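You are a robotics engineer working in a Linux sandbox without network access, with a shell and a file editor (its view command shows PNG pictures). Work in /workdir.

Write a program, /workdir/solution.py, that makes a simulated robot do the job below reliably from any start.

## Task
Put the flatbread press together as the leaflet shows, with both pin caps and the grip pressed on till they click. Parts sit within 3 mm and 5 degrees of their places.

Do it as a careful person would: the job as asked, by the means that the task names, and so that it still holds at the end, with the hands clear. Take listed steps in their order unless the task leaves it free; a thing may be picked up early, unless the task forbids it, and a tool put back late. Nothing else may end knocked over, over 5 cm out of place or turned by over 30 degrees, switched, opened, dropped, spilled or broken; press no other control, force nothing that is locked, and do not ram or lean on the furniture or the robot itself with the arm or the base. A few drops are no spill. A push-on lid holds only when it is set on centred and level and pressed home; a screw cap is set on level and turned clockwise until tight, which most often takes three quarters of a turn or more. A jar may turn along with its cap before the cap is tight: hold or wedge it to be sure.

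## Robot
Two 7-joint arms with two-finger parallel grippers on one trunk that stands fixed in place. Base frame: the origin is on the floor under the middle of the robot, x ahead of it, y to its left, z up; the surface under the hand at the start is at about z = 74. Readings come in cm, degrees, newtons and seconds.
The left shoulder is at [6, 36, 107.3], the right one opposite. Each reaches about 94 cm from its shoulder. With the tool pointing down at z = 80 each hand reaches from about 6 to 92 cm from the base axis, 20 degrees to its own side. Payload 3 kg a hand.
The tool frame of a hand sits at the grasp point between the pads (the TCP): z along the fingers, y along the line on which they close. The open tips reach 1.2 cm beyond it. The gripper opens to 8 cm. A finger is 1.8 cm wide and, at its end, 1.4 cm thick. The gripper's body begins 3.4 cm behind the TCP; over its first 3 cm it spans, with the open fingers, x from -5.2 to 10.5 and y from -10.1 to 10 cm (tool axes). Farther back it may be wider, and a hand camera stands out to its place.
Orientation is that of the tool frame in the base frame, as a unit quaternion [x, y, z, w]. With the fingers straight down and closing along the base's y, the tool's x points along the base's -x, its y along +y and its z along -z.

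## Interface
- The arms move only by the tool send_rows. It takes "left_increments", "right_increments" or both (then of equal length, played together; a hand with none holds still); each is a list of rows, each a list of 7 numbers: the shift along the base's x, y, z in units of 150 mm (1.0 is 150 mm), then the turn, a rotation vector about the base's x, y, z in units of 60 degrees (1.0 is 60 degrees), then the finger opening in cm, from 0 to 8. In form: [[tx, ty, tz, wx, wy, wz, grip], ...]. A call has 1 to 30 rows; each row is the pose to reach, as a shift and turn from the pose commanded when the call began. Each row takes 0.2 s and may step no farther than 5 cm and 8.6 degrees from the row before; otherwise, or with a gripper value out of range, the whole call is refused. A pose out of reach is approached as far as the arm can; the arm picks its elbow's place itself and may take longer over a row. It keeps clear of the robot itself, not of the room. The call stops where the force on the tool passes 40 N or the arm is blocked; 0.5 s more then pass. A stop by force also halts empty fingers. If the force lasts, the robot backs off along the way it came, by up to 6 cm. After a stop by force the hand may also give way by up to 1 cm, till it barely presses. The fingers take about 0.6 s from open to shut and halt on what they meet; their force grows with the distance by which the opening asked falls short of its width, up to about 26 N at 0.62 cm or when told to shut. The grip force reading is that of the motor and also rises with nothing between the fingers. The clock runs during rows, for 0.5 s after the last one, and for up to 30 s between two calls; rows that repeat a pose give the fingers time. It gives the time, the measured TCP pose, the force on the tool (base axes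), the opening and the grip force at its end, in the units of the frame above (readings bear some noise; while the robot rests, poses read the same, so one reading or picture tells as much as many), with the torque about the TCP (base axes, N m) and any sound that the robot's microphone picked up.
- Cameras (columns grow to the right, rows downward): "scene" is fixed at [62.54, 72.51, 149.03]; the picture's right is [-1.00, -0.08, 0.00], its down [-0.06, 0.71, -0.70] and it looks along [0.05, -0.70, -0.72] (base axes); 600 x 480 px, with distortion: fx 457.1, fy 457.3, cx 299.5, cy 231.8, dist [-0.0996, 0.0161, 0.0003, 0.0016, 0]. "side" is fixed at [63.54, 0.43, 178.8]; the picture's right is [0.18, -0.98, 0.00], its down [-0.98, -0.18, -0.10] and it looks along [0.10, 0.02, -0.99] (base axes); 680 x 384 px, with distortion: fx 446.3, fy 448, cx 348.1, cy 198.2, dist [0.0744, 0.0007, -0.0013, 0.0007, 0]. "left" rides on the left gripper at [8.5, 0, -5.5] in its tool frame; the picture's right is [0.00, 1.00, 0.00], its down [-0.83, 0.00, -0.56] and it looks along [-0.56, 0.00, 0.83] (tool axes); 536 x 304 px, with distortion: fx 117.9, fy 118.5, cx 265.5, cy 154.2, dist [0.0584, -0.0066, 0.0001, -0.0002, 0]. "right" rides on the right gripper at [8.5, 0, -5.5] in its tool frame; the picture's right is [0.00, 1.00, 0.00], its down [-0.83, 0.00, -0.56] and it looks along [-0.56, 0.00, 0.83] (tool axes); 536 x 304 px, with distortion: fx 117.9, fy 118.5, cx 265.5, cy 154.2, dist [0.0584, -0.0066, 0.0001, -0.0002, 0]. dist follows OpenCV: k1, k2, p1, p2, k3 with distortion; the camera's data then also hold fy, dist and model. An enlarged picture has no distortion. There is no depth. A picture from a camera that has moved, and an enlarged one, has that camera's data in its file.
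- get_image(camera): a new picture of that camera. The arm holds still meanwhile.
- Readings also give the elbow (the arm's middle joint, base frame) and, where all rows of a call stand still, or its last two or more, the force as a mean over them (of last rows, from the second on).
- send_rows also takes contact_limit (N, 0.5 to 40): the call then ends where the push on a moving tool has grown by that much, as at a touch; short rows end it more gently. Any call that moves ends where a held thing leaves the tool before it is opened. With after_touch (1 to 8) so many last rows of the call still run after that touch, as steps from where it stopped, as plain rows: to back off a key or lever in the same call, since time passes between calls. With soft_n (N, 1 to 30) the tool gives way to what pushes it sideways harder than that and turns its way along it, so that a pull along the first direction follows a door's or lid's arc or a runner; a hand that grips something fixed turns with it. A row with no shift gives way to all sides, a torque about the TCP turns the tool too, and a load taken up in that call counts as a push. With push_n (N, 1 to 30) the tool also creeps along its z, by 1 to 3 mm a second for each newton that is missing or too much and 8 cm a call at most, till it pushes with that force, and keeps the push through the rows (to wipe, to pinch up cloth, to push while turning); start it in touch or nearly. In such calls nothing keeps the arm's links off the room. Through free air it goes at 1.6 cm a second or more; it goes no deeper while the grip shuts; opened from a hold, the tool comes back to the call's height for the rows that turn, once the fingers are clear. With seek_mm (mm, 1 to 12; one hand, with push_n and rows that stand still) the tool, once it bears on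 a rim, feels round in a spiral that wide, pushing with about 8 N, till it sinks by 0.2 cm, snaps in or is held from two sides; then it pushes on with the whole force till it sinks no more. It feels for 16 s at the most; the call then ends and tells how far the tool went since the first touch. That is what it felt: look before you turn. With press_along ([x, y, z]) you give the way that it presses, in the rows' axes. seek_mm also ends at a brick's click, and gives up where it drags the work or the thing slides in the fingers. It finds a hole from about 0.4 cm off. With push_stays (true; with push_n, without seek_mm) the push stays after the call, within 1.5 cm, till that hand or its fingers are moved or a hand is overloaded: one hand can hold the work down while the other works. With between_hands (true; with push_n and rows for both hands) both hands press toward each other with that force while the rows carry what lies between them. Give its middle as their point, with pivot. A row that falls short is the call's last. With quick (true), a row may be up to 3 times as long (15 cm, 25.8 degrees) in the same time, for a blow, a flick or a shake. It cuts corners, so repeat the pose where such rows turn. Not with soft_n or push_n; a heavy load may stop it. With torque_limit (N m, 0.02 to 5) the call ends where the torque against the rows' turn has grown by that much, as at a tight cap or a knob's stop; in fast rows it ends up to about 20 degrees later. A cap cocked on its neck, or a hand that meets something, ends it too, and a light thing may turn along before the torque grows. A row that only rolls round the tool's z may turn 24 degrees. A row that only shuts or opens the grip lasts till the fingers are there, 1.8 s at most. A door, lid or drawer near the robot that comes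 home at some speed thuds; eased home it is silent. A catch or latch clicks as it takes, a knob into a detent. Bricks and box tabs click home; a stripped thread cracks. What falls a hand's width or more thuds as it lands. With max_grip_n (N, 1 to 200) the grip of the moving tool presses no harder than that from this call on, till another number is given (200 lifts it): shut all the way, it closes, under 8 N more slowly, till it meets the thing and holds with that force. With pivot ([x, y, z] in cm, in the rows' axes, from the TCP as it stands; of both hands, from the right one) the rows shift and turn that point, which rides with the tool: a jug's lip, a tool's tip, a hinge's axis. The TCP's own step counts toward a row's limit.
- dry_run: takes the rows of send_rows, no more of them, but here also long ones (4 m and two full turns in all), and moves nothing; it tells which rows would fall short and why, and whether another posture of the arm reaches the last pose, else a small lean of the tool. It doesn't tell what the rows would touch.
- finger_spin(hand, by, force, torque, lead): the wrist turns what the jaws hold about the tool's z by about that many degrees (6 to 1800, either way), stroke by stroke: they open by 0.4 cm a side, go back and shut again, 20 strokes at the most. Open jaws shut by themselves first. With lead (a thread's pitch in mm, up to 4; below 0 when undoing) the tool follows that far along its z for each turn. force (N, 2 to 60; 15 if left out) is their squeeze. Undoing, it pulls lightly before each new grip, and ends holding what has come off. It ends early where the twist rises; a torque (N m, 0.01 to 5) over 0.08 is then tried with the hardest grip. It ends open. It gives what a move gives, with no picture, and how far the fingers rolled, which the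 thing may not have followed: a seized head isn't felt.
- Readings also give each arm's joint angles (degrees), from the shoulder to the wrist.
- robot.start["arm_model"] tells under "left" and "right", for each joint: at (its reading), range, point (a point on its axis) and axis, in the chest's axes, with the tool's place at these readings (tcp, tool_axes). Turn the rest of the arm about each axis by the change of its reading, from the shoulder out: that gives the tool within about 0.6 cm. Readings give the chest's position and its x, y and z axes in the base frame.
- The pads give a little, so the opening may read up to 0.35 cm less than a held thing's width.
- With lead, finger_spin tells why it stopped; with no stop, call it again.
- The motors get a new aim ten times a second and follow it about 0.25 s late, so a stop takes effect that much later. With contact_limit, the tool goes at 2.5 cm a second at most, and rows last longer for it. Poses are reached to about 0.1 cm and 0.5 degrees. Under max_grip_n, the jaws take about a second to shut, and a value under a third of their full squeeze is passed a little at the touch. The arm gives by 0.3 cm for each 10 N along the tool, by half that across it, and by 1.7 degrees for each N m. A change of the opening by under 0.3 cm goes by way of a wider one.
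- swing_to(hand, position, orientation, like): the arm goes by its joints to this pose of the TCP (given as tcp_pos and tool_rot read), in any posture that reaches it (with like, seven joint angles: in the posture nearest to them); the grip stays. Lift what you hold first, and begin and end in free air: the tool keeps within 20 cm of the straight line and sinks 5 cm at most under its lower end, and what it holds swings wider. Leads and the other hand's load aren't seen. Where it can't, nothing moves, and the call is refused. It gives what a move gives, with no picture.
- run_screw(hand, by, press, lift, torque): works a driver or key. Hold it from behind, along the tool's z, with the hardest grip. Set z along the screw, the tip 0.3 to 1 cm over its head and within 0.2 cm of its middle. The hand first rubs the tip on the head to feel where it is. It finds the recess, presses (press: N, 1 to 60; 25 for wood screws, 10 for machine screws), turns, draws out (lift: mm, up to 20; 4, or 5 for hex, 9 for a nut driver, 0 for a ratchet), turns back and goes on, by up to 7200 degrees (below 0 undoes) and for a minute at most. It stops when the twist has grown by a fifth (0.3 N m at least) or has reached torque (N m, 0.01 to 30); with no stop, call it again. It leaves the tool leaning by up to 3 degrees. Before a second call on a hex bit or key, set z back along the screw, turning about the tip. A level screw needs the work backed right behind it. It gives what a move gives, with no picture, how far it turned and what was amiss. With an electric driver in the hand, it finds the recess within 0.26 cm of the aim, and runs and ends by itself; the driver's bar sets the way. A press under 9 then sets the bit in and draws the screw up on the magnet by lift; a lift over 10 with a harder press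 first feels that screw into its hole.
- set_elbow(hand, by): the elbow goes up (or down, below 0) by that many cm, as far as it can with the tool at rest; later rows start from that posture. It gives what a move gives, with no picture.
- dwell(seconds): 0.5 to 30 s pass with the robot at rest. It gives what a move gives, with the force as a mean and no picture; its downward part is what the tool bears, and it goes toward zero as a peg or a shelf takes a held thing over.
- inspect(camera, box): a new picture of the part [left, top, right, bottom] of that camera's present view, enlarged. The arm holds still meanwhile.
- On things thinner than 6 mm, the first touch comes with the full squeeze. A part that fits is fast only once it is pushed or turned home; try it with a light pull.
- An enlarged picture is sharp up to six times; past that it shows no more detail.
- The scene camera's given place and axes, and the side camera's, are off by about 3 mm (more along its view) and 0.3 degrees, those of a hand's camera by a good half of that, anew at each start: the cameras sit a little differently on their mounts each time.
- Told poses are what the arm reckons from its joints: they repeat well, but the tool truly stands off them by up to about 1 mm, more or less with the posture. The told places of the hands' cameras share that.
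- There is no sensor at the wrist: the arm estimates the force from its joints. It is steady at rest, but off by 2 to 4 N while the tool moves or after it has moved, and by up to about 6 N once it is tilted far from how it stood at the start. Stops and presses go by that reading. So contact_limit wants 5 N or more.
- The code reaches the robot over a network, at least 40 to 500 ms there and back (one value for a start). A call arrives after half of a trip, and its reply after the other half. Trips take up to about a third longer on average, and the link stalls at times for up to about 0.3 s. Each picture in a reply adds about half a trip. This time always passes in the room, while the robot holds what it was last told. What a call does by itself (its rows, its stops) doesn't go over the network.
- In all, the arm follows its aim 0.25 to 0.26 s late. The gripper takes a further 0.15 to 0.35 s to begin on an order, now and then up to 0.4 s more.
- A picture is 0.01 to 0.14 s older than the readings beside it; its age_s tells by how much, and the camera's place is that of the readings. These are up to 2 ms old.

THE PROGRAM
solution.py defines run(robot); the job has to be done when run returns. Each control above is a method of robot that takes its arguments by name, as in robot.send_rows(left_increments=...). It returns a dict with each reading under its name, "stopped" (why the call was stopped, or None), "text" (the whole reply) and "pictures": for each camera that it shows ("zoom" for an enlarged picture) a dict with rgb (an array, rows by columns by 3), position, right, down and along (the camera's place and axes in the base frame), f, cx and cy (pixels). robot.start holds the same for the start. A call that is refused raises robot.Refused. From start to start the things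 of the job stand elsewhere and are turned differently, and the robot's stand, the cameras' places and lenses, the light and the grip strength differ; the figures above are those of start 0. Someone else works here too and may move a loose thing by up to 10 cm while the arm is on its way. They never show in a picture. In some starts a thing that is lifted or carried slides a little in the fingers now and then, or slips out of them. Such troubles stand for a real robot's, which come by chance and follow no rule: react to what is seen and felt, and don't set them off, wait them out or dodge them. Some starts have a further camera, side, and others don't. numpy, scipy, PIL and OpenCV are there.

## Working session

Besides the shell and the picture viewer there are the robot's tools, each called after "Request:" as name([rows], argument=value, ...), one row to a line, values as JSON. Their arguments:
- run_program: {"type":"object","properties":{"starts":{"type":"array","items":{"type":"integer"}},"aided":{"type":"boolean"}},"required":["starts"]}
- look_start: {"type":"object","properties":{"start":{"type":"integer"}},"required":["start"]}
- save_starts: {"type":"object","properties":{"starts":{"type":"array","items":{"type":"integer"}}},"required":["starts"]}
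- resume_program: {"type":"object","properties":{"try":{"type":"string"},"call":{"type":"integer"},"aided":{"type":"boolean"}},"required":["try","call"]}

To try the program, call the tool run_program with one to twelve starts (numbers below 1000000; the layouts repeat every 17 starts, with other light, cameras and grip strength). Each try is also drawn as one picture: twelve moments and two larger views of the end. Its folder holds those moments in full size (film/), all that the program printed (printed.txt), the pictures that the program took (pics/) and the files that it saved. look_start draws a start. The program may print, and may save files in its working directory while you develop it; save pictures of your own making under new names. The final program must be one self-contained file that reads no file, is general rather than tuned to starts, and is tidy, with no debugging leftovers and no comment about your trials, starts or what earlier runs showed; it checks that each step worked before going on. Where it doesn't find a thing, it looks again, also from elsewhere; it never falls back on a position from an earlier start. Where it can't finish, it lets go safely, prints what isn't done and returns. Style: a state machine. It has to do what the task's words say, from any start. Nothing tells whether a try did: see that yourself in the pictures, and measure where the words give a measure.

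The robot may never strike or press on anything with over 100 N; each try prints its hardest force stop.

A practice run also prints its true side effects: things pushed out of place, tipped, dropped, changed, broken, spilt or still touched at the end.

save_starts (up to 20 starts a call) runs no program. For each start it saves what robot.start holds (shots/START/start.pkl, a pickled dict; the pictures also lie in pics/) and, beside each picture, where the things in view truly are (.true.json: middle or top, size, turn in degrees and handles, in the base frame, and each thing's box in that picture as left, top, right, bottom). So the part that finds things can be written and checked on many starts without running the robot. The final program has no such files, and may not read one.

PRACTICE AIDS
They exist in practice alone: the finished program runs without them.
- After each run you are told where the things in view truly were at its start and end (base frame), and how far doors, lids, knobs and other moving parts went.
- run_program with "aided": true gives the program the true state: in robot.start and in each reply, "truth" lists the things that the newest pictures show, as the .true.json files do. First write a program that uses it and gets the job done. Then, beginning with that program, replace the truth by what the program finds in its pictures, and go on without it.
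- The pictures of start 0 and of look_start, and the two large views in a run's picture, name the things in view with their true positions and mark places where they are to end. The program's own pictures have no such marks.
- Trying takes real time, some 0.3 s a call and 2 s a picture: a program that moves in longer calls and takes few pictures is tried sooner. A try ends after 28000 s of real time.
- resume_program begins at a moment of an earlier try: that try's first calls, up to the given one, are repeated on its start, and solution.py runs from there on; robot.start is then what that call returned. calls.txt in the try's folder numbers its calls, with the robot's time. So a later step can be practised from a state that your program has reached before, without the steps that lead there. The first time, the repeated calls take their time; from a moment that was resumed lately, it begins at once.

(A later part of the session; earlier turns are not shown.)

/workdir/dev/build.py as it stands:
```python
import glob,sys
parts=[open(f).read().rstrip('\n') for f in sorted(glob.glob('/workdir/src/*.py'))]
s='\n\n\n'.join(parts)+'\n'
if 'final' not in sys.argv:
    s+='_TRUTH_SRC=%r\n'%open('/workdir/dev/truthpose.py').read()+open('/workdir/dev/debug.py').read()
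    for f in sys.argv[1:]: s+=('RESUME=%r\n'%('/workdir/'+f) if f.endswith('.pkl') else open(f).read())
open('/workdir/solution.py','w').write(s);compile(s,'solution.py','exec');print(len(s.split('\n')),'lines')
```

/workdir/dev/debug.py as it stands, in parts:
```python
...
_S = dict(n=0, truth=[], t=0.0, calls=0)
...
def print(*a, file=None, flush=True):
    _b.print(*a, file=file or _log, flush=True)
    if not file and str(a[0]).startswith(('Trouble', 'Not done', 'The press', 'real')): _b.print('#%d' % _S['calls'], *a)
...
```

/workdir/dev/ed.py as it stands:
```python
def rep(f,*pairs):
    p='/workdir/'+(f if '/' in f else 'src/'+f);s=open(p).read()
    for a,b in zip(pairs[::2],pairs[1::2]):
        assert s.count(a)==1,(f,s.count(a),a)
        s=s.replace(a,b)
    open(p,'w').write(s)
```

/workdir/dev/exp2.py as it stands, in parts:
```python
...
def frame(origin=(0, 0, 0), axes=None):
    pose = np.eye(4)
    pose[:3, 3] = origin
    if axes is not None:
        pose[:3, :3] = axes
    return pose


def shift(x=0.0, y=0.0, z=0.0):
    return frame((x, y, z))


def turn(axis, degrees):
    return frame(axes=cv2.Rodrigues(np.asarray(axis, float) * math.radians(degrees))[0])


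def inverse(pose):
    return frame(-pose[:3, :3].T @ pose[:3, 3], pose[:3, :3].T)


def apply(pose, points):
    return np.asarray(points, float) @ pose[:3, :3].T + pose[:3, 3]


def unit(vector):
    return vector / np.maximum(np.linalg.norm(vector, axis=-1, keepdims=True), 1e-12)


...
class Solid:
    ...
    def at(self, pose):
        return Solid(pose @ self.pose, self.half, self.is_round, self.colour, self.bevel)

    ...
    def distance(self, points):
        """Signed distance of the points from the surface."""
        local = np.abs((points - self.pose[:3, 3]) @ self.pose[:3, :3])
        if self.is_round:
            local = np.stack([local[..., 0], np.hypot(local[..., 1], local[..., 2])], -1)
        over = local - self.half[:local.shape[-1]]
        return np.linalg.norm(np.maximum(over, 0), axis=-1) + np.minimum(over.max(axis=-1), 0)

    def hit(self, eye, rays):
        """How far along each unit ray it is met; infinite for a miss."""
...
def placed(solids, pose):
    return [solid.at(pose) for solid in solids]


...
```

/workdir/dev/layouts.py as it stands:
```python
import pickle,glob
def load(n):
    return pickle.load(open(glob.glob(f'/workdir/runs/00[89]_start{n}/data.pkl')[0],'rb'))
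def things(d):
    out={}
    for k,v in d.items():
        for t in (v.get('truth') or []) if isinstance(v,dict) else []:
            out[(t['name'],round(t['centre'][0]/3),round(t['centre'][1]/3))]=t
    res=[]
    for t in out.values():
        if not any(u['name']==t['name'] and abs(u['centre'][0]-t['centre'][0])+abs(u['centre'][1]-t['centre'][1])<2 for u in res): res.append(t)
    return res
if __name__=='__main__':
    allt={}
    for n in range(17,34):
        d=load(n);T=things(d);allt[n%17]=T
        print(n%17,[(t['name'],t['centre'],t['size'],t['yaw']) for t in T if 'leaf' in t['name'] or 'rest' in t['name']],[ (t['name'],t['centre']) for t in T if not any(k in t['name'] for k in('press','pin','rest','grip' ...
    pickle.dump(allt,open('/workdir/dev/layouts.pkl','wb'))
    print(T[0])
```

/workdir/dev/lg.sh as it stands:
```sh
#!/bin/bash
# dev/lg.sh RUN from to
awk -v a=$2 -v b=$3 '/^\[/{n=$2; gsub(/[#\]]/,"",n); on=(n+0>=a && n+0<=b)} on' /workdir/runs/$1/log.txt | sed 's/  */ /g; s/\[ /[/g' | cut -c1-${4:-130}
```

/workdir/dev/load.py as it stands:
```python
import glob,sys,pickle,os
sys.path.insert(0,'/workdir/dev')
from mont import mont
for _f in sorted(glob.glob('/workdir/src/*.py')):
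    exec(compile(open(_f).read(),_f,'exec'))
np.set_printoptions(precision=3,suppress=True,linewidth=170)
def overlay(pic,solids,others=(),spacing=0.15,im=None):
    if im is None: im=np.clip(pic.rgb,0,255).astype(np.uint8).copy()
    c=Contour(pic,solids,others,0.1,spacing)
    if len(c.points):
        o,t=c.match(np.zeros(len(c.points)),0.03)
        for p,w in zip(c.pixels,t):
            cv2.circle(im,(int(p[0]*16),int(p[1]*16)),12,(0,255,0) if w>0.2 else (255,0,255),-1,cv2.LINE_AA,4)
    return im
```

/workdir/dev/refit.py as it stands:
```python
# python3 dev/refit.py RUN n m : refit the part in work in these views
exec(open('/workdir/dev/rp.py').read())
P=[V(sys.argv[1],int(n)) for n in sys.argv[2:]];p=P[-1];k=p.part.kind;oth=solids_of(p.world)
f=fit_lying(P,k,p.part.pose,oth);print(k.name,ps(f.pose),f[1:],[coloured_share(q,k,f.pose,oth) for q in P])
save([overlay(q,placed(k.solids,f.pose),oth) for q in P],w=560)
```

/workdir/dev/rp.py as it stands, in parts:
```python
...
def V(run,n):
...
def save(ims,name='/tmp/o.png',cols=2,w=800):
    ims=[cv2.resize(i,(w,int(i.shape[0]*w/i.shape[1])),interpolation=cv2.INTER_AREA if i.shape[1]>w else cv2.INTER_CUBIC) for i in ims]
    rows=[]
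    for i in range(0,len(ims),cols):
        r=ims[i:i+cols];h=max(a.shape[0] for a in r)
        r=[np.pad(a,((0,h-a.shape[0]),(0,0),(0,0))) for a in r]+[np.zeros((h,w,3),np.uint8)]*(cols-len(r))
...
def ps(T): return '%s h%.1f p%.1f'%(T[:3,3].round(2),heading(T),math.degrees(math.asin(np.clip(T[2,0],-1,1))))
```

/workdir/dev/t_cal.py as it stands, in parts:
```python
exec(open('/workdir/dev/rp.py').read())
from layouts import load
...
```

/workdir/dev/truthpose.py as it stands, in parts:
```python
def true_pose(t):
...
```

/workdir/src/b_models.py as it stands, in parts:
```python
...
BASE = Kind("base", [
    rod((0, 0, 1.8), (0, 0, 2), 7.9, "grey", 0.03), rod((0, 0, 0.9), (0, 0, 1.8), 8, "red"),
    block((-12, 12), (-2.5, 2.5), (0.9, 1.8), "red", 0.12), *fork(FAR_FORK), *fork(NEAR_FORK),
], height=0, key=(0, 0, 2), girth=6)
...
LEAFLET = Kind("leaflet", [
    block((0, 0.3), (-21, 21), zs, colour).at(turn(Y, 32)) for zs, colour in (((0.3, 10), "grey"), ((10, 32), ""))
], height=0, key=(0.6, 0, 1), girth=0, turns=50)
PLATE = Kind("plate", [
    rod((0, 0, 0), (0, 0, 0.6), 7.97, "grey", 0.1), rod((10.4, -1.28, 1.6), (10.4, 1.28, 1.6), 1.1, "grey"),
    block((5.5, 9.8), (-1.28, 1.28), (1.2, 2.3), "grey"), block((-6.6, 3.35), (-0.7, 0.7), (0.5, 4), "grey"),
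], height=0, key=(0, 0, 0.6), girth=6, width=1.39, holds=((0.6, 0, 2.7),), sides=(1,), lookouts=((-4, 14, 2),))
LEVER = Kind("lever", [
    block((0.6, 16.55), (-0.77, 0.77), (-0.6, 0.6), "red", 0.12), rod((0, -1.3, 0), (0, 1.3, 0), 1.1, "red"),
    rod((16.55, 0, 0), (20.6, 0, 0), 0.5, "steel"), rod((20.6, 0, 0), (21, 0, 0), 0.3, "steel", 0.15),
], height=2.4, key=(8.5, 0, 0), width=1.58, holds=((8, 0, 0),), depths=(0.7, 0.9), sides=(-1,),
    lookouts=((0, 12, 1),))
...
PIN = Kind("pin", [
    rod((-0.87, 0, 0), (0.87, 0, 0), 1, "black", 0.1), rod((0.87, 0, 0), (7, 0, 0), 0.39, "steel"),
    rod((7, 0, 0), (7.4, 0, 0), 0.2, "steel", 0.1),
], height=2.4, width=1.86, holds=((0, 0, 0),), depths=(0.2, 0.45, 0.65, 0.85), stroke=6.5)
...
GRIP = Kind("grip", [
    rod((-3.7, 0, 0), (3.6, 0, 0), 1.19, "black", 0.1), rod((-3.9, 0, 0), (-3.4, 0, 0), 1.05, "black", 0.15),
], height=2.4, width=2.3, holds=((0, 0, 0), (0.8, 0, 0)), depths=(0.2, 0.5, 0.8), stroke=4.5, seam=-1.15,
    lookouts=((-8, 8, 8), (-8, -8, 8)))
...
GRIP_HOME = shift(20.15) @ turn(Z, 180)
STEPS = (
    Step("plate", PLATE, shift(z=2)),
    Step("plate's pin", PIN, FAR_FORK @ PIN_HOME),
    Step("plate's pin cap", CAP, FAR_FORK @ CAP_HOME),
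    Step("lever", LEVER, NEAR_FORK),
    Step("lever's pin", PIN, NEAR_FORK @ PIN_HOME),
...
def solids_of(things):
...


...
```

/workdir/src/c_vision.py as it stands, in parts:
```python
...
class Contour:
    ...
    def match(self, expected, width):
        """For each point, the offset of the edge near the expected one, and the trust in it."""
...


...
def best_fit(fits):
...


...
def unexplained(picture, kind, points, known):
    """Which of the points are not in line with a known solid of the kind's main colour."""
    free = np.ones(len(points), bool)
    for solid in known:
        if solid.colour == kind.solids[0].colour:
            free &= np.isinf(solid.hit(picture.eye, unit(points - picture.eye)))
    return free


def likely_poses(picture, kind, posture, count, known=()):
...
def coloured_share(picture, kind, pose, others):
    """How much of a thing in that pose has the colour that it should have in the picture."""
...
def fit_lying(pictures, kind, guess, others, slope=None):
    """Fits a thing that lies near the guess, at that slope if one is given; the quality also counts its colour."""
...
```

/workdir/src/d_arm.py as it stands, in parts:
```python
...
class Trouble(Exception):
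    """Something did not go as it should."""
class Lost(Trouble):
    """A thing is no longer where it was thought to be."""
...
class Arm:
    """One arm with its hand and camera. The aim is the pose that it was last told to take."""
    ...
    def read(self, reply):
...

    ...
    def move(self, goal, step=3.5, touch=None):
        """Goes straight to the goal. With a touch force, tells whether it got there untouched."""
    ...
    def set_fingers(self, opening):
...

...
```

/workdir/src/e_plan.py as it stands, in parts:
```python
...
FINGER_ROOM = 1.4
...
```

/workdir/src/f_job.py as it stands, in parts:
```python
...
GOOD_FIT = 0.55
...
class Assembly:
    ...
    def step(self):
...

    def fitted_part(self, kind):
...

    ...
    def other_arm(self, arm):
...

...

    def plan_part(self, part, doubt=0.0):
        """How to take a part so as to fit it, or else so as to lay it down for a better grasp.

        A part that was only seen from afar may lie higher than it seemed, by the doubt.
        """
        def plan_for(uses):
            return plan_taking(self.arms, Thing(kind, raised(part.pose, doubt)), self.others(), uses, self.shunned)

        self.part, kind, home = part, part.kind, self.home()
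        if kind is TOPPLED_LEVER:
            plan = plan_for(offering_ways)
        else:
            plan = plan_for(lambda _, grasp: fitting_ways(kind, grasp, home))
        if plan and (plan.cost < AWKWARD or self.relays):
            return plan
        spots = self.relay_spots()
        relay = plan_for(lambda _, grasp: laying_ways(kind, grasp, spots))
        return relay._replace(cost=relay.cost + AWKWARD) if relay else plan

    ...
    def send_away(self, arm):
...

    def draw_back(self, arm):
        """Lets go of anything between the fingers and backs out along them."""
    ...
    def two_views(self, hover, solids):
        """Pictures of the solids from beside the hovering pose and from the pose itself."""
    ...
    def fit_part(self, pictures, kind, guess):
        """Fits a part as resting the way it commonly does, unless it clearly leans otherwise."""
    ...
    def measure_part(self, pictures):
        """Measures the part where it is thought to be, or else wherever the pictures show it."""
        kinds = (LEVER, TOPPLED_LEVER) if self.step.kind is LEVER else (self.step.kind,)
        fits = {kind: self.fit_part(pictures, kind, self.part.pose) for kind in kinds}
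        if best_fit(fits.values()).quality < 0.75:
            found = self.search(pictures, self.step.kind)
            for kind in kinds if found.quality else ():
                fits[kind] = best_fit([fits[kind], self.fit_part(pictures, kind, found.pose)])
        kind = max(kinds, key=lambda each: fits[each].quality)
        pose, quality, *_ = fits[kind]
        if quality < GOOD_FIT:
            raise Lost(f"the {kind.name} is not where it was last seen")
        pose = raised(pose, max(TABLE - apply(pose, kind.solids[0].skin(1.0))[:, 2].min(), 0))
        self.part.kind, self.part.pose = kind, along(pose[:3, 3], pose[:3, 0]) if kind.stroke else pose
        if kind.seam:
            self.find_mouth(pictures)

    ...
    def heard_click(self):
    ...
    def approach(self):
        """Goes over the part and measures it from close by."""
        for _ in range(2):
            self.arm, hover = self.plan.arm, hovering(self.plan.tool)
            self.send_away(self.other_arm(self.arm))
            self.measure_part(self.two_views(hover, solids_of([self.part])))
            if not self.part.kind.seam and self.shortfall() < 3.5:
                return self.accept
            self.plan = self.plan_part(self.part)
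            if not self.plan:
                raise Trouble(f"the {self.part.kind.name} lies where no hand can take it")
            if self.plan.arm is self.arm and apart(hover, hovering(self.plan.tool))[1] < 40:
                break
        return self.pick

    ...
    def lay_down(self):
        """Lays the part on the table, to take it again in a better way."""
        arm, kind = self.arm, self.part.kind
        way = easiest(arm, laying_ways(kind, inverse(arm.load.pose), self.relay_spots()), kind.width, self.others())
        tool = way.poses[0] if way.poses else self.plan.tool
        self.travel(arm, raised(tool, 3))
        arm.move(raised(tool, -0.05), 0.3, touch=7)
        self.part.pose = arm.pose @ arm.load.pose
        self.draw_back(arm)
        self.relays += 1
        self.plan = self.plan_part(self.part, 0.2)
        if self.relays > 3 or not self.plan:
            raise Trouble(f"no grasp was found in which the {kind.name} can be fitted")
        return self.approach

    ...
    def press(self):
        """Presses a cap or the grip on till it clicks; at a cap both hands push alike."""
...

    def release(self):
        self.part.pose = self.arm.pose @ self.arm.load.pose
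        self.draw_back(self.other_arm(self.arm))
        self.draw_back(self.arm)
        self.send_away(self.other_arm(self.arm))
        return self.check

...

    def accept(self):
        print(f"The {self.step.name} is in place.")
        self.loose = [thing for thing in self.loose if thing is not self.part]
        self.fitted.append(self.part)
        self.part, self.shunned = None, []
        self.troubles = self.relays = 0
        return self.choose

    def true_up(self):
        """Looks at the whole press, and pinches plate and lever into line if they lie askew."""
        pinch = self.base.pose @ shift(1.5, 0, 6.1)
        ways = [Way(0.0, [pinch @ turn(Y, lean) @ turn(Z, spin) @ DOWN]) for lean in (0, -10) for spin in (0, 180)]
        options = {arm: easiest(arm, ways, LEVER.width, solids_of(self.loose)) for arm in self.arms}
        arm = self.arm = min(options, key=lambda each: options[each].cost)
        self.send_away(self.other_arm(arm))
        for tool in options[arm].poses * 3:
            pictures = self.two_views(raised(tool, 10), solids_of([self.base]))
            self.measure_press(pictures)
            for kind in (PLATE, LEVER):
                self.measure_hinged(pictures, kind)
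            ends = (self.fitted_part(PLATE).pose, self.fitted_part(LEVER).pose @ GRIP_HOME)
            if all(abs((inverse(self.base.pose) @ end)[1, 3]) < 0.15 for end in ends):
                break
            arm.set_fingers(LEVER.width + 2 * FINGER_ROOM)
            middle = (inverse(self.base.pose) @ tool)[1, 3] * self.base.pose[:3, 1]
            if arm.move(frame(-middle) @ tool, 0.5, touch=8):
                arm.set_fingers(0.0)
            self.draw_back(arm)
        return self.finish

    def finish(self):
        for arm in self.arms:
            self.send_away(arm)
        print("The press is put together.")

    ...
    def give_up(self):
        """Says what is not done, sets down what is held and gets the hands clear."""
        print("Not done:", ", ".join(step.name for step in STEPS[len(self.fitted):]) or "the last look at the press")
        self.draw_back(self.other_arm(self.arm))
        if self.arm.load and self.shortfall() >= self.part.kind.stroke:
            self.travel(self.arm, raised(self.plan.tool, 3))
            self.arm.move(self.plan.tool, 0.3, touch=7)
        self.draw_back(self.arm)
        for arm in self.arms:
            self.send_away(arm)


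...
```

View /tmp/o.png

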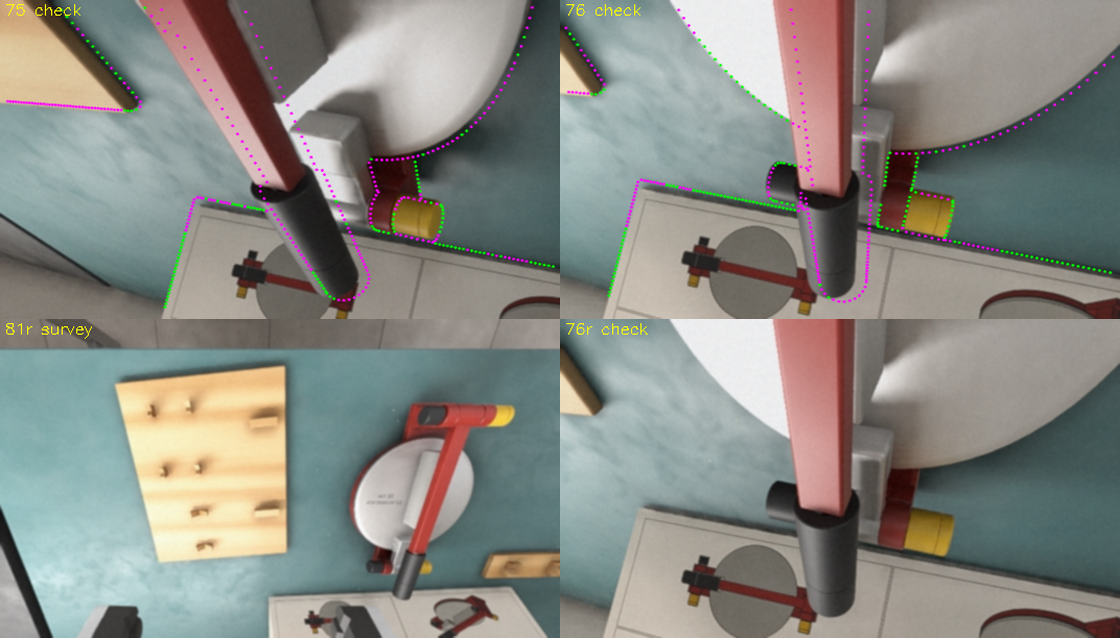

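```bash
cd /workdir; cat > /tmp/exp.py <<'EOF'

def experiment(job):
    f = Arm.follow
    def g(self, poses, **o):
        r = f(self, poses, **o)
        t = self.robot._r.get_image(camera='left').get('truth') or []
        t += self.robot._r.get_image(camera='scene').get('truth') or []
        print('    after', _S.get('state'), self.side, self.pose[:3, 3], 'z', self.pose[:3, 2], 'gap', self.gap, [(x['centre'], x['yaw']) for x in t if true_pose(x)[0] is GRIP][:1])
        return r
    Arm.follow = g
    s = job.slide_on
    while s != job.check: s = s()
    job.two_views(job.arm.aim, solids_of([job.part]))
    job.accept(); job.true_up()
EOF
python3 dev/build.py runs/029_start73/st296_slide_on.pkl /tmp/exp.py; python3 dev/refit.py 029_start73 75 76
```

```text
1623 lines
grip [81.65  3.09 80.67] h178.6 p-0.0 (np.float64(0.625688521748615), 131, np.float64(0.32)) [np.float32(1.0), np.float32(1.0)]
```

Request:
resume_program(try="029_start73", call=296, aided=true)

```text
start 73: the program ran to its end; ended at 527 s after 72 calls; force stops 0; side effects: none; picture: runs/030_start73/film.png
truly, at the start (base frame, cm): press plate middle [67.6, 27.2, 76.0], turned -138.0 degrees; press lever middle [69.2, -17.2, 77.0], turned -85.0 degrees; hinge pin middle [68.3, -29.4, 77.0], turned -90.0 degrees; hinge pin middle [60.8, -30.1, 77.0], turned -90.0 degrees; pin cap middle [84.1, 23.8, 76.6], turned 91.0 degrees; pin cap middle [84.0, 30.8, 76.6], turned 91.0 degrees; lever grip middle [77.3, -26.5, 77.0], turned -85.0 degrees; parts board middle [69.6, -24.7, 75.5], turned -85.0 degrees
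truly, at the end (base frame, cm): press plate middle [73.8, 3.6, 78.0], turned -90.0 degrees; press lever middle [71.6, 3.5, 80.6], turned -90.0 degrees; hinge pin middle [82.4, 3.3, 77.5], turned 180.0 degrees; hinge pin middle [61.6, 3.3, 80.5], turned -2.0 degrees; pin cap middle [61.6, 7.1, 80.5], turned 0.0 degrees; pin cap middle [82.4, 7.1, 77.5], turned 180.0 degrees; lever grip middle [82.1, 3.5, 80.6], turned -90.0 degrees; press base middle [72.0, 3.5, 77.8], turned -90.0 degrees; press leaflet middle [99.0, 6.1, 87.3], turned -87.0 degrees; parts board middle [69.6, -24.7, 75.5], turned -85.0 degrees; cap rest middle [83.8, 27.3, 75.1], turned -89.0 degrees
```

```bash
cd /workdir; grep -v "^      #" runs/030_start73/log.txt | cut -c1-150
```

```text
[0s #296] slide_on 
    after slide_on left [85.98  3.68 81.31] z [ 0.32 -0.26 -0.91] gap 2.15 [([87.3, 3.5, 80.5], -90.0)]
    after slide_on left [80.88  3.75 81.37] z [ 0.32 -0.26 -0.91] gap 2.15 [([82.2, 3.6, 80.5], -90.0)]
[490s #298] press 
    after press left [80.78  3.75 81.38] z [ 0.32 -0.26 -0.91] gap 2.15 [([82.2, 3.5, 80.5], -90.0)]
    after press left [80.75  3.75 81.38] z [ 0.32 -0.26 -0.91] gap 2.15 [([82.1, 3.5, 80.5], -90.0)]
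    after press left [80.69  3.79 81.39] z [ 0.32 -0.27 -0.91] gap 2.15 [([82.1, 3.6, 80.5], -90.0)]
    after press left [80.6   3.8  81.41] z [ 0.32 -0.27 -0.91] gap 2.15 [([82.0, 3.6, 80.6], -90.0)]
[494s #302] release 
    after release right [ 57.03 -42.96  87.97] z [ 0.01 -0.   -1.  ] gap 3.68 [([82.0, 3.6, 80.6], -90.0)]
    after release left [80.52  3.75 81.3 ] z [ 0.32 -0.27 -0.91] gap 3.54 [([82.0, 3.2, 80.6], -91.0)]
    after release left [78.57  5.31 86.74] z [ 0.32 -0.27 -0.91] gap 3.54 [([82.0, 3.2, 80.6], -91.0)]
    after release left [78.66 12.25 86.85] z [ 0.32 -0.27 -0.91] gap 3.54 [([82.0, 3.2, 80.6], -91.0)]
    after release left [78.65 12.25 86.84] z [ 0.32 -0.27 -0.91] gap 8.0 [([82.0, 3.2, 80.6], -91.0)]
    after release left [78.46  5.37 86.73] z [ 0.33 -0.27 -0.91] gap 8.0 [([82.0, 3.2, 80.6], -91.0)]
The grip is in place.
[505s #310] true_up 
    after true_up left [73.74 10.6  90.03] z [ 0.  0. -1.] gap 8.0 [([82.0, 3.2, 80.6], -91.0)]
    after true_up left [73.73  3.64 89.98] z [ 0.    0.01 -1.  ] gap 8.0 [([82.0, 3.2, 80.6], -91.0)]
    press v78 q0.76/446 [71.82  3.47 73.9 ] h-0.5 p-0.0 ERR [-0.18 -0.03 -0.05] (-90.0,0)
    hinged v78 q0.98/616 plate [0. 0. 2.] h0.2 p-0.0 ERR [-0.23 -0.13 -0.1 ] (-90.0,0)
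    hinged v78 q1.00/360 lever [-10.4   -0.09   6.6 ] h-0.9 p0.0 ERR [-0.24 -0.07 -0.1 ] (-91.0,90)
    after true_up left [73.74  3.57 89.95] z [ 0.  0. -1.] gap 4.41 [([82.0, 3.2, 80.6], -91.0)]
    after true_up left [73.7   3.5  80.04] z [ 0.01 -0.   -1.  ] gap 4.41 [([82.0, 3.2, 80.6], -91.0)]
    after true_up left [73.69  3.48 80.04] z [-0.   -0.01 -1.  ] gap 1.59 [([82.1, 3.5, 80.6], -90.0)]
    after true_up left [73.69  3.49 80.04] z [-0.   -0.01 -1.  ] gap 2.99 [([82.1, 3.5, 80.6], -90.0)]
    after true_up left [73.68  3.45 86.05] z [ 0.   -0.01 -1.  ] gap 2.99 [([82.1, 3.5, 80.6], -90.0)]
    after true_up left [73.75 10.61 89.92] z [-0.   -0.01 -1.  ] gap 2.99 [([82.1, 3.5, 80.6], -90.0)]
    after true_up left [73.8  10.66 90.02] z [-0.   -0.01 -1.  ] gap 8.0 [([82.1, 3.5, 80.6], -90.0)]
    after true_up left [73.69  3.65 89.93] z [ 0.    0.01 -1.  ] gap 8.0 [([82.1, 3.5, 80.6], -90.0)]
    press v80 q0.89/293 [71.93  3.46 73.9 ] h-0.2 p-0.0 ERR [-0.07 -0.04 -0.05] (-90.0,0)
    hinged v80 q0.99/607 plate [0.   0.01 2.  ] h0.1 p-0.0 ERR [-0.12 -0.14 -0.1 ] (-90.0,0)
    hinged v80 q1.00/361 lever [-10.4    0.03   6.6 ] h-0.3 p0.0 ERR [-0.12 -0.07 -0.1 ] (-90.0,90)
```

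```bash
cd /workdir; cat > dev/t_true.py <<'EOF'
# measured against true offset of grip and plate in true_up
exec(open('/workdir/dev/rp.py').read())
import re
for d in sorted(glob.glob('runs/02[2-9]_*')+glob.glob('runs/03*')):
    try: L=open(d+'/log.txt').read()
    except: continue
    if 'true_up' not in L: continue
    seg=L[L.index('] true_up'):]
    out=[]
    for n,by,bh,py,ly,lh in re.findall(r'press v(\d+) \S+ \[\s*\S+\s+(\S+).*?h(\S+) .*?plate \[\s*\S+\s+(\S+).*?lever \[\s*\S+\s+(\S+).*?h(\S+) ',seg,re.S):
        T={true_pose(t)[0]:t for t in pickle.load(open(d+'/v%03d.pkl'%int(n),'rb'))['truth']}
        m=float(ly)+20.15*math.radians(float(lh))
        Yt=T[BASE]['centre'][1] if BASE in T else np.nan
        g=T[GRIP]['centre'][1]-Yt if GRIP in T else np.nan
        out.append('v%s grip %.2f/%.1f plate %.2f/%.1f base %.2f h%s'%(n,m,g,float(py),T[PLATE]['centre'][1]-Yt,float(by)-Yt,bh))
    print(d[5:],' | '.join(out))
EOF
python3 dev/t_true.py
```

```text
022_start38 v76 grip 0.10/0.1 plate -0.02/0.0 base 0.06 h-0.0
022_start40 v82 grip 0.22/0.2 plate 0.04/0.1 base -0.10 h-0.1 | v84 grip -0.00/0.0 plate 0.04/0.1 base -0.04 h-0.0
022_start46 v65 grip 0.00/0.0 plate -0.04/0.0 base -0.10 h-0.0
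022_start47 v67 grip 0.10/0.1 plate -0.01/0.0 base 0.08 h0.0
022_start48 v61 grip -0.02/0.0 plate 0.01/0.0 base -0.03 h-0.1
022_start49 v65 grip 0.34/0.3 plate 0.08/0.0 base 0.02 h-0.1 | v67 grip -0.17/-0.1 plate -0.06/0.0 base 0.11 h-0.1 | v69 grip -0.01/0.0 plate -0.04/0.0 base 0.08 h-0.1
022_start5 v66 grip -0.12/-0.1 plate -0.01/0.0 base 0.08 h0.1
022_start50 v64 grip -0.06/0.0 plate -0.01/0.0 base -0.09 h0.1
023_start51 v141 grip 0.06/0.1 plate -0.07/0.0 base 0.05 h0.1
023_start53 v127 grip 0.13/0.1 plate 0.06/0.1 base -0.07 h-0.1
023_start54 v81 grip -0.09/0.0 plate -0.02/0.0 base 0.06 h-0.1
023_start60 v149 grip -0.30/-0.2 plate -0.07/0.0 base -0.07 h0.1 | v151 grip -0.28/-0.2 plate -0.08/-0.1 base -0.09 h0.1 | v153 grip -0.20/-0.1 plate -0.09/-0.1 base -0.08 h0.1
026_start58 v87 grip 0.00/0.0 plate 0.01/0.0 base -0.10 h0.1
027_start61 v65 grip -0.06/0.0 plate 0.02/0.0 base -0.01 h-0.1
027_start62 v72 grip -0.04/0.0 plate -0.01/0.0 base 0.03 h-0.1
027_start63 v65 grip 0.07/0.0 plate -0.03/0.0 base -0.13 h-0.1
027_start64 v61 grip -0.08/-0.1 plate 0.05/0.1 base -0.09 h0.0
027_start65 v63 grip 0.08/0.0 plate 0.09/0.1 base -0.05 h-0.1
027_start66 v69 grip -0.09/0.0 plate 0.04/0.1 base 0.04 h-0.0
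027_start67 v61 grip -0.02/0.1 plate -0.02/0.0 base 0.05 h-0.0
027_start68 v65 grip 0.28/0.3 plate 0.02/0.0 base 0.05 h-0.0 | v67 grip 0.18/0.2 plate -0.00/0.0 base 0.10 h0.0 | v69 grip 0.12/0.1 plate 0.00/0.0 base 0.09 h0.0
027_start69 v68 grip -0.00/0.0 plate -0.03/0.0 base -0.10 h-0.1
027_start70 v68 grip 0.00/0.0 plate 0.09/0.1 base -0.14 h-0.0
027_start71 v67 grip -0.02/0.0 plate 0.03/0.1 base 0.10 h0.0
027_start72 v66 grip -0.02/0.0 plate -0.03/0.0 base -0.05 h-0.1
028_start69 v66 grip -0.03/0.0 plate -0.04/0.0 base -0.10 h-0.1
029_start74 v102 grip 0.23/0.3 plate -0.11/-0.1 base 0.11 h0.0 | v104 grip 0.12/0.2 plate 0.01/0.1 base 0.10 h0.0
029_start75 v71 grip -0.33/-0.3 plate 0.05/0.0 base -0.10 h0.1 | v73 grip -0.02/0.0 plate 0.05/0.0 base -0.07 h0.1
029_start76 v101 grip 0.06/0.0 plate -0.00/0.0 base -0.09 h-0.1
029_start77 v69 grip 0.04/0.1 plate -0.03/0.0 base -0.04 h0.4
029_start79 v73 grip -0.35/-0.3 plate -0.07/0.0 base 0.02 h-0.1 | v75 grip -0.19/-0.1 plate -0.09/0.0 base 0.03 h-0.0 | v77 grip -0.14/-0.1 plate -0.07/0.0 base -0.01 h-0.0
030_start73 v78 grip -0.41/-0.3 plate 0.00/0.1 base -0.03 h-0.5 | v80 grip -0.08/0.0 plate 0.01/0.1 base -0.04 h-0.2
```

```bash
cd /workdir; bash dev/lg.sh 029_start76 186 285 | grep -E "seek.*(pin|board)|Trouble|pick|part v.*pin" | cut -c1-140; echo; grep -E "seek.*(cap|leaflet)|Trouble|pick left" runs/029_start77/log.txt | cut -c1-140; grep -m4 -E "seek.*(pin|board)" runs/029_start76/log.txt | cut -c1-140
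```

```text
[392s #226] pick right cost 1.0 lean [-0. -0.] spin -19
Trouble: no pin lies where a hand can take it.
 seek v65 pin q0.81 [93.68 -7.76 78.34] h82.3 p-3.6 ERR [11.72 -7.85 0.64] (180.0,90)
 seek v65 parts board q0.79 [73.84 -22.13 73.9 ] h-19.2 p-0.0 ERR [0.04 -0.23 -0.15] (-109.0,0)
Trouble: no pin lies where a hand can take it.
 seek v71 pin q0.85 [69.64 -29.03 76.63] h67.6 p-7.7 ERR [0.16 -0.46 -0.8 ] (-178.0,90)
 seek v71 parts board q0.85 [73.82 -22.14 73.9 ] h-19.2 p-0.0 ERR [0.02 -0.24 -0.15] (-109.0,0)
 part v74 q0.96/195 pin [69.66 -28.77 76.86] h71.1 p1.3 ERR [0.01 -0.1 -0.07] (-178.0,90)
[511s #277] pick right cost 1.1 lean [1. -0.] spin 71

    seek v4 leaflet q0.99 [93.99 -7.58 73.9 ] h1.7 p0.0 ERR [ 0.24 -0.29 -0.1 ] (-88.0,0)
    seek v8 leaflet q0.41 [93.63 -7.26 73.9 ] h2.1 p0.0 ERR [-0.12  0.09 -0.1 ] (-88.0,0)
    seek v7 cap q0.97 [83.38 13.86 76.58] h-95.9 p-2.9 ERR [-0.12  0.06 -0.02] (84.0,90)
    seek v7 cap q0.97 [83.99 20.72 76.71] h82.6 p-4.7 ERR [-0.31  0.02  0.11] (84.0,90)
    seek v7 cap rest q0.79 [83.96 17.28 73.9 ] h174.0 p0.0 ERR [ 0.06 -0.02 -0.15] (-96.0,0)
[49s #21] pick left cost 0.4 lean [0. 0.] spin -84
Trouble? MOVED base plate carry [0.58 0.81]
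Trouble? MOVED part plate's pin cap approach [7.8  4.49]
Trouble: the left arm was stopped on its way.
[152s #84] pick left cost 2.6 lean [-11. -11.] spin -97
Trouble: no cap lies where a hand can take it.
    seek v49 leaflet q0.99 [93.27 -7.35 73.9 ] h3.5 p0.0 ERR [-0.5   0.24 -0.1 ] (-88.0,0)
    seek v52 leaflet q0.99 [93.94 -7.57 73.9 ] h1.7 p0.0 ERR [ 0.18 -0.29 -0.1 ] (-88.0,0)
    seek v51 cap q0.99 [83.23 13.81 76.58] h80.2 p1.2 ERR [-0.07  0.11 -0.02] (-8.0,90)
    seek v51 cap rest q0.80 [83.86 17.22 73.9 ] h-7.4 p-0.0 ERR [ 0.06  0.02 -0.15] (-98.0,0)
Trouble? MOVED part lever's pin cap approach [ 3.98 -0.39]
    seek v54 cap q0.98 [83.44 13.67 76.58] h-97.4 p-0.4 ERR [ 0.14 -0.03 -0.02] (-8.0,90)
[328s #185] pick left cost 1.5 lean [ -2. -12.] spin -98
    seek v7 pin q0.95 [ 62.51 -26.36  77.1 ] h71.0 p-4.8 ERR [-0.04 -0.1  -0.18] (-114.0,90)
    seek v7 pin q0.85 [93.5  -7.66 78.51] h81.0 p-4.0 ERR [23.31 21.14  1.28] (-114.0,90)
    seek v7 parts board q0.82 [ 73.83 -22.14  73.9 ] h-19.3 p-0.0 ERR [ 0.03 -0.24 -0.15] (-109.0,0)
    seek v65 pin q0.81 [93.68 -7.76 78.34] h82.3 p-3.6 ERR [11.72 -7.85  0.64] (180.0,90)
```

```bash
cd /workdir; grep -E "seek.*leaflet" runs/029_start76/log.txt | cut -c1-110 | head -8; cat > /tmp/t.py <<'EOF'
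exec(open('/workdir/dev/rp.py').read())
T=shift(93.68,-7.76,78.34)@turn(Z,82.3)
save([overlay(p,placed(PIN.solids,T),()) for p in (V('029_start76',n) for n in (61,62,64,65))],w=560)
EOF
python3 /tmp/t.py
```

```text
    seek v4 leaflet q0.46 [92.58  6.52 73.9 ] h-4.9 p-0.0 ERR [-0.11 -0.   -0.1 ] (-95.0,0)
    seek v8 leaflet q1.00 [92.64  6.69 73.9 ] h-4.9 p0.0 ERR [-0.05  0.16 -0.1 ] (-95.0,0)
    seek v48 leaflet q0.99 [92.64  6.67 73.9 ] h-4.9 p0.0
    seek v63 leaflet q1.00 [92.65  6.67 73.9 ] h-4.9 p0.0 ERR [-0.03  0.14 -0.1 ] (-95.0,0)
    seek v66 leaflet q0.88 [92.26  6.65 73.9 ] h-6.3 p-0.0 ERR [-0.45 -0.12 -0.1 ] (-95.0,0)
    seek v69 leaflet q0.99 [92.6   6.64 73.9 ] h-4.9 p0.0 ERR [-0.09  0.12 -0.1 ] (-95.0,0)
    seek v72 leaflet q0.88 [92.24  6.6  73.9 ] h-6.3 p-0.0 ERR [-0.47 -0.16 -0.1 ] (-95.0,0)
    seek v86 leaflet q1.00 [92.61  6.68 73.9 ] h-4.9 p0.0
```

View /tmp/o.png

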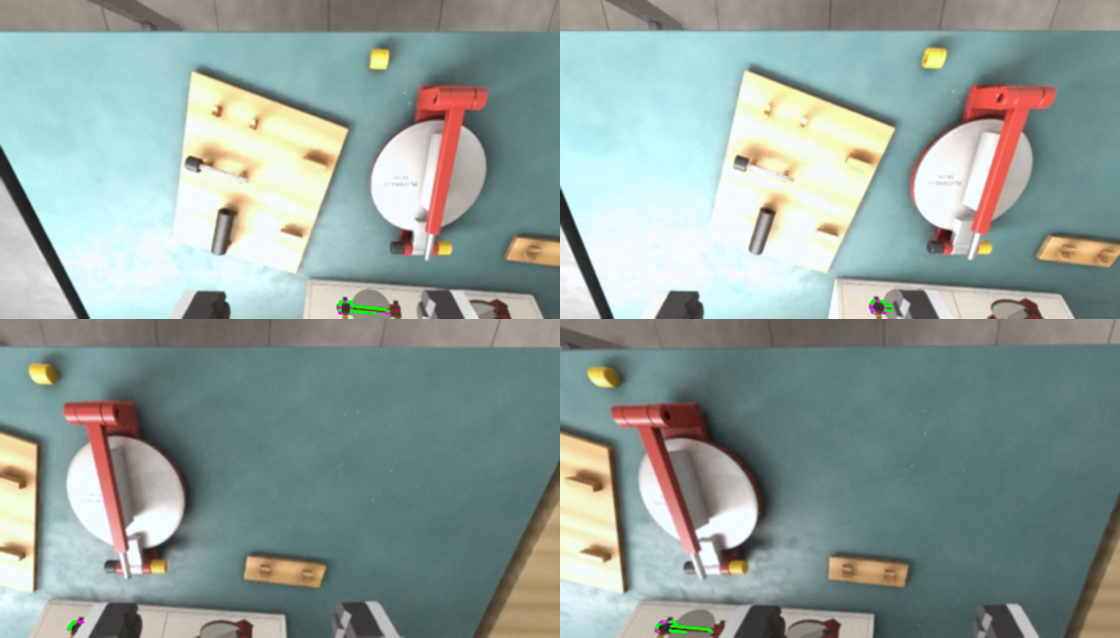

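```bash
cd /workdir; cat > /tmp/e.py <<'EOF'
exec(open('dev/ed.py').read())
rep('src/b_models.py', '(((0.3, 10), "grey"), ((10, 32), ""))', '(((0.3, 10), "paper"), ((10, 32), ""))')
rep('src/c_vision.py', '''    """Which of the points are not in line with a known solid of the kind's main colour."""
''', '''    """Which of the points are neither in line with a known solid of the kind's colour nor on a drawing."""
''', '''            free &= np.isinf(solid.hit(picture.eye, unit(points - picture.eye)))
''', '''            free &= np.isinf(solid.hit(picture.eye, unit(points - picture.eye)))
        elif solid.colour == "paper":
            free &= solid.distance(points) > 2.5
''')
rep('src/f_job.py', '''    def release(self):
        self.part.pose''', '''    def release(self):
        """Gets both hands off the part. One that has not clicked is then looked at."""
        self.part.pose''', '''        self.send_away(self.other_arm(self.arm))
        return self.check
''', '''        self.send_away(self.other_arm(self.arm))
        return self.accept if self.part.kind.seam and self.heard_click() else self.check
''', '''    def accept(self):
''', '''    def accept(self):
        """Counts the step as done."""
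''', '''    def finish(self):
''', '''    def finish(self):
        """Gets the hands clear of the finished press."""
''', '''        """Looks at the whole press, and pinches plate and lever into line if they lie askew."""''',
'''        """Looks at the whole press, and pinches plate and lever into line while they lie askew."""''',
'''        for tool in options[arm].poses * 3:
''', '''        miss = 0.0
        for pinches, tool in enumerate(options[arm].poses * 6):
''', '''            ends = (self.fitted_part(PLATE).pose, self.fitted_part(LEVER).pose @ GRIP_HOME)
            if all(abs((inverse(self.base.pose) @ end)[1, 3]) < 0.15 for end in ends):
                break
            arm.set_fingers(LEVER.width + 2 * FINGER_ROOM)
            middle = (inverse(self.base.pose) @ tool)[1, 3] * self.base.pose[:3, 1]
            if arm.move(frame(-middle) @ tool, 0.5, touch=8):
                arm.set_fingers(0.0)
            self.draw_back(arm)
        return self.finish
''', '''            plate, lever = self.fitted_part(PLATE).pose, self.fitted_part(LEVER).pose
            if all(abs(self.off_middle(pose)) < 0.13 + 0.025 * pinches for pose in (plate, lever @ GRIP_HOME)):
                return self.finish
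            if pinches:
                miss += 0.8 * self.off_middle(lever @ shift(12))
            arm.set_fingers(LEVER.width + 2 * FINGER_ROOM)
            if arm.move(frame(-(self.off_middle(tool) + miss) * self.base.pose[:3, 1]) @ tool, 0.5, touch=8):
                arm.set_fingers(0.0)
            self.draw_back(arm)
        return self.give_up
''', '''    def plan_part(self, part, doubt=0.0):''', '''    def off_middle(self, pose):
        """How far to the left of the base's middle line a pose is."""
        return (inverse(self.base.pose) @ pose)[1, 3]

    def plan_part(self, part, doubt=0.0):''', '''        print("Not done:", ", ".join(step.name for step in STEPS[len(self.fitted):]) or "the last look at the press")
''', '''        undone = [step.name for step in STEPS[len(self.fitted):]] or ["setting plate and lever in line"]
        print(f"Not done: {', '.join(undone)}.")
''', '''            raise Trouble(f"no grasp was found in which''', '''            raise Lost(f"no grasp was found in which''',
'''                fits[kind] = best_fit([fits[kind], self.fit_part(pictures, kind, found.pose)])
''', '''                fit = self.fit_part(pictures, kind, found.pose)
                if fit.quality > fits[kind].quality + 0.1 * (fits[kind].quality > GOOD_FIT):
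                    fits[kind] = fit
''')
EOF
python3 /tmp/e.py; cat > /tmp/t.py <<'EOF'
exec(open('/workdir/dev/rp.py').read())
import re
Q=collections.defaultdict(list)
for f in sorted(glob.glob('runs/02[2379]_*/log.txt')):
    st=''
    for l in open(f):
        if l[0]=='[': st=l.split()[2]
        m=re.match(r'\s+part v(\d+) q([\d.]+)/\d+ (\w+)',l)
        if m: Q[st,m[3]].append((float(m[2]),f[6:8]+'/'+f.split('start')[1].split('/')[0]+'v'+m[1]))
        m=re.match(r'\s+press v(\d+) q([\d.]+)/(\d+)',l)
        if m and st!='line_up': Q[st,'press'].append((float(m[2]),f[6:8]+'/'+f.split('start')[1].split('/')[0]+'v'+m[1]+'n'+m[3]))
for k,v in sorted(Q.items()): print(k,len(v),*['%.2f@%s'%a for a in sorted(v)[:6]])
exec(open('dev/layouts.py').read())
ds=[]
for n in range(17):
    T=things(load(n)); T=T if isinstance(T,list) else list(T)
    lf=[t for t in T if t.kind is LEAFLET]
    if lf: ds.append(round(min(solids_of(lf)[0].distance(apply(t.pose,t.kind.key)) for t in T if t.kind is not LEAFLET),1))
print(np.array(ds))
EOF
python3 /tmp/t.py
```

```text
('approach', 'cap') 94 0.00@29/74v52 0.66@29/76v34 0.69@29/76v32 0.76@29/76v30 0.77@23/54v34 0.78@22/40v32
('approach', 'grip') 61 0.59@27/61v54 0.83@22/49v57 0.83@23/60v141 0.87@29/73v67 0.87@29/73v70 0.89@27/72v58
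('approach', 'lever') 47 0.09@23/58v55 0.42@23/58v63 0.46@23/58v87 0.47@23/58v71 0.49@23/58v79 0.62@23/52v83
('approach', 'pin') 73 0.53@22/40v17 0.63@29/75v18 0.64@27/69v18 0.70@22/40v25 0.70@23/52v139 0.71@23/52v127
('approach', 'plate') 49 0.54@29/74v10 0.94@23/53v20 0.94@23/54v10 0.95@23/51v19 0.95@29/76v12 0.96@23/58v20
('carry', 'press') 235 0.00@29/74v40n49 0.08@29/76v45n415 0.25@29/76v83n152 0.67@29/75v42n272 0.70@22/40v41n368 0.77@27/69v63n155
('check', 'cap') 62 0.91@22/5v56 0.94@27/63v55 0.94@27/66v51 0.94@29/76v53 0.95@22/40v58 0.95@27/62v40
('check', 'grip') 30 0.60@27/69v66 0.68@29/73v76 0.81@29/74v100 0.85@23/51v139 0.85@27/68v63 0.86@23/60v147
('check', 'lever') 30 0.75@22/40v44 0.82@29/74v75 0.83@27/61v38 0.85@27/69v41 0.88@22/5v42 0.89@29/76v60
('check', 'pin') 62 0.67@22/49v23 0.79@22/49v45 0.82@27/69v48 0.83@29/73v52 0.84@22/38v56 0.84@22/48v44
('check', 'plate') 31 0.98@27/70v18 0.98@29/76v18 0.99@22/46v19 0.99@22/47v16 0.99@22/50v18 0.99@23/60v43
('check', 'press') 215 0.64@27/62v40n280 0.69@29/73v76n113 0.71@29/73v35n282 0.73@22/40v37n302 0.73@29/74v48n324 0.74@27/64v30n278
('true_up', 'press') 40 0.90@22/49v65n388 0.90@29/76v101n418 0.93@22/40v82n293 0.93@22/40v84n306 0.93@22/46v65n432 0.93@27/61v65n444
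0 [('cap rest', [83.3, 27.3, 75.1], [13.0, 4.4, 2.1], -91.0)] []
1 [('cap rest', [83.2, 34.9, 75.1], [13.0, 4.4, 2.1], -71.0), ('press leaflet', [100.1, 18.8, 87.3], [42.0, 19.3, 26.5], -89.0)] []
2 [('cap rest', [85.0, 33.5, 75.1], [13.0, 4.4, 2.1], -94.0)] []
3 [('cap rest', [85.7, 35.4, 75.1], [13.0, 4.4, 2.1], -94.0)] []
4 [('cap rest', [84.8, 29.0, 75.1], [13.0, 4.4, 2.1], -91.0), ('press leaflet', [105.5, 1.7, 87.3], [42.0, 19.3, 26.5], -106.0)] []
5 [('cap rest', [84.0, 27.3, 75.1], [13.0, 4.4, 2.1], -89.0), ('press leaflet', [99.0, 6.1, 87.3], [42.0, 19.3, 26.5], -87.0)] []
6 [('cap rest', [83.9, 34.1, 75.1], [13.0, 4.4, 2.1], -83.0), ('press leaflet', [101.1, 6.6, 87.3], [42.0, 19.3, 26.5], -87.0)] []
7 [('cap rest', [81.3, 23.0, 75.1], [13.0, 4.4, 2.1], -90.0)] []
8 [('cap rest', [85.1, 27.0, 75.1], [13.0, 4.4, 2.1], -95.0), ('press leaflet', [102.3, 5.7, 87.3], [42.0, 19.3, 26.5], -95.0)] []
9 [('cap rest', [83.9, 17.3, 75.1], [13.0, 4.4, 2.1], -96.0), ('press leaflet', [103.4, -7.0, 87.3], [42.0, 19.3, 26.5], -88.0)] []
10 [('cap rest', [85.6, 36.7, 75.1], [13.0, 4.4, 2.1], -93.0), ('press leaflet', [105.3, 8.3, 87.3], [42.0, 19.3, 26.5], -72.0)] []
11 [('cap rest', [84.5, 23.9, 75.1], [13.0, 4.4, 2.1], -87.0), ('press leaflet', [104.2, -9.7, 87.3], [42.0, 19.3, 26.5], -105.0)] []
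12 [('cap rest', [83.9, 20.8, 75.1], [13.0, 4.4, 2.1], -77.0), ('press leaflet', [105.9, 7.0, 87.3], [42.0, 19.3, 26.5], -83.0)] []
13 [('cap rest', [83.5, 26.1, 75.1], [13.0, 4.4, 2.1], -97.0)] []
14 [('cap rest', [84.9, 29.4, 75.1], [13.0, 4.4, 2.1], -116.0)] []
15 [('cap rest', [86.2, 28.6, 75.1], [13.0, 4.4, 2.1], -108.0), ('press leaflet', [104.0, -4.8, 87.3], [42.0, 19.3, 26.5], -86.0)] []
16 [('cap rest', [84.5, 19.0, 75.1], [13.0, 4.4, 2.1], -83.0), ('press leaflet', [107.3, -7.5, 87.3], [42.0, 19.3, 26.5], -99.0)] []
{'name': 'press plate', 'centre': [66.6, 19.6, 76.0], 'size': [16.0, 19.5, 4.0], 'yaw': -93.0, 'tilt': 0, 'foot_top_z': [74.0, 78.0]}Traceback (most recent call last):
  File "/tmp/t.py", line 16, in <module>
    T=things(load(n)); T=T if isinstance(T,list) else list(T)
             ~~~~^^^
  File "<string>", line 3, in load
IndexError: list index out of range
```

```bash
cd /workdir; cat > /tmp/t.py <<'EOF'
exec(open('/workdir/dev/rp.py').read())
ims=[]
for run,n in (('022_start40',17),('029_start75',18),('027_start69',18),('027_start61',54)):
    P=[V(run,n-1),V(run,n)];p=P[-1];k=p.part.kind;oth=solids_of(p.world)
    f=fit_lying(P,k,p.part.pose,oth);f=fit_lying(P,k,f.pose,oth,slope=0);print(run,k.name,ps(f.pose),np.array(f[1:]),[float(coloured_share(q,k,f.pose,oth)) for q in P])
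    ims+=[overlay(q,placed(k.solids,f.pose),oth) for q in P]
save(ims,cols=4,w=380)
EOF
python3 /tmp/t.py; grep -A12 -m1 "part v17" runs/022_start40/log.txt | cut -c1-130 | head -5
```

```text
022_start40 pin [ 62.43 -22.06  76.46] h87.8 p-0.0 [  0.47  211.      0.223] [0.9840148687362671, 0.9809954762458801]
029_start75 pin [ 63.85 -30.68  76.87] h103.0 p0.0 [  0.63  194.      0.272] [1.0, 1.0]
027_start69 pin [ 70.92 -31.25  76.71] h111.6 p0.0 [  0.455 158.      0.167] [1.0, 1.0]
027_start61 grip [ 81.39 -15.64  76.94] h179.4 p0.0 [  0.309 139.      0.084] [0.8393029570579529, 0.8775119781494141]
    part v17 q0.53/200 pin [ 62.26 -21.81  76.69] h88.3 p-2.7 ERR [-0.05 -0.07 -0.46] (-98.0,90)
Trouble: the pin is not where it was last seen.
[87s #46] recover 
[94s #49] survey 
    seek v20 leaflet q0.96 [91.03  6.24 73.9 ] h1.5 p-0.0 ERR [-0.42 -0.1  -0.1 ] (-87.0,0)
```

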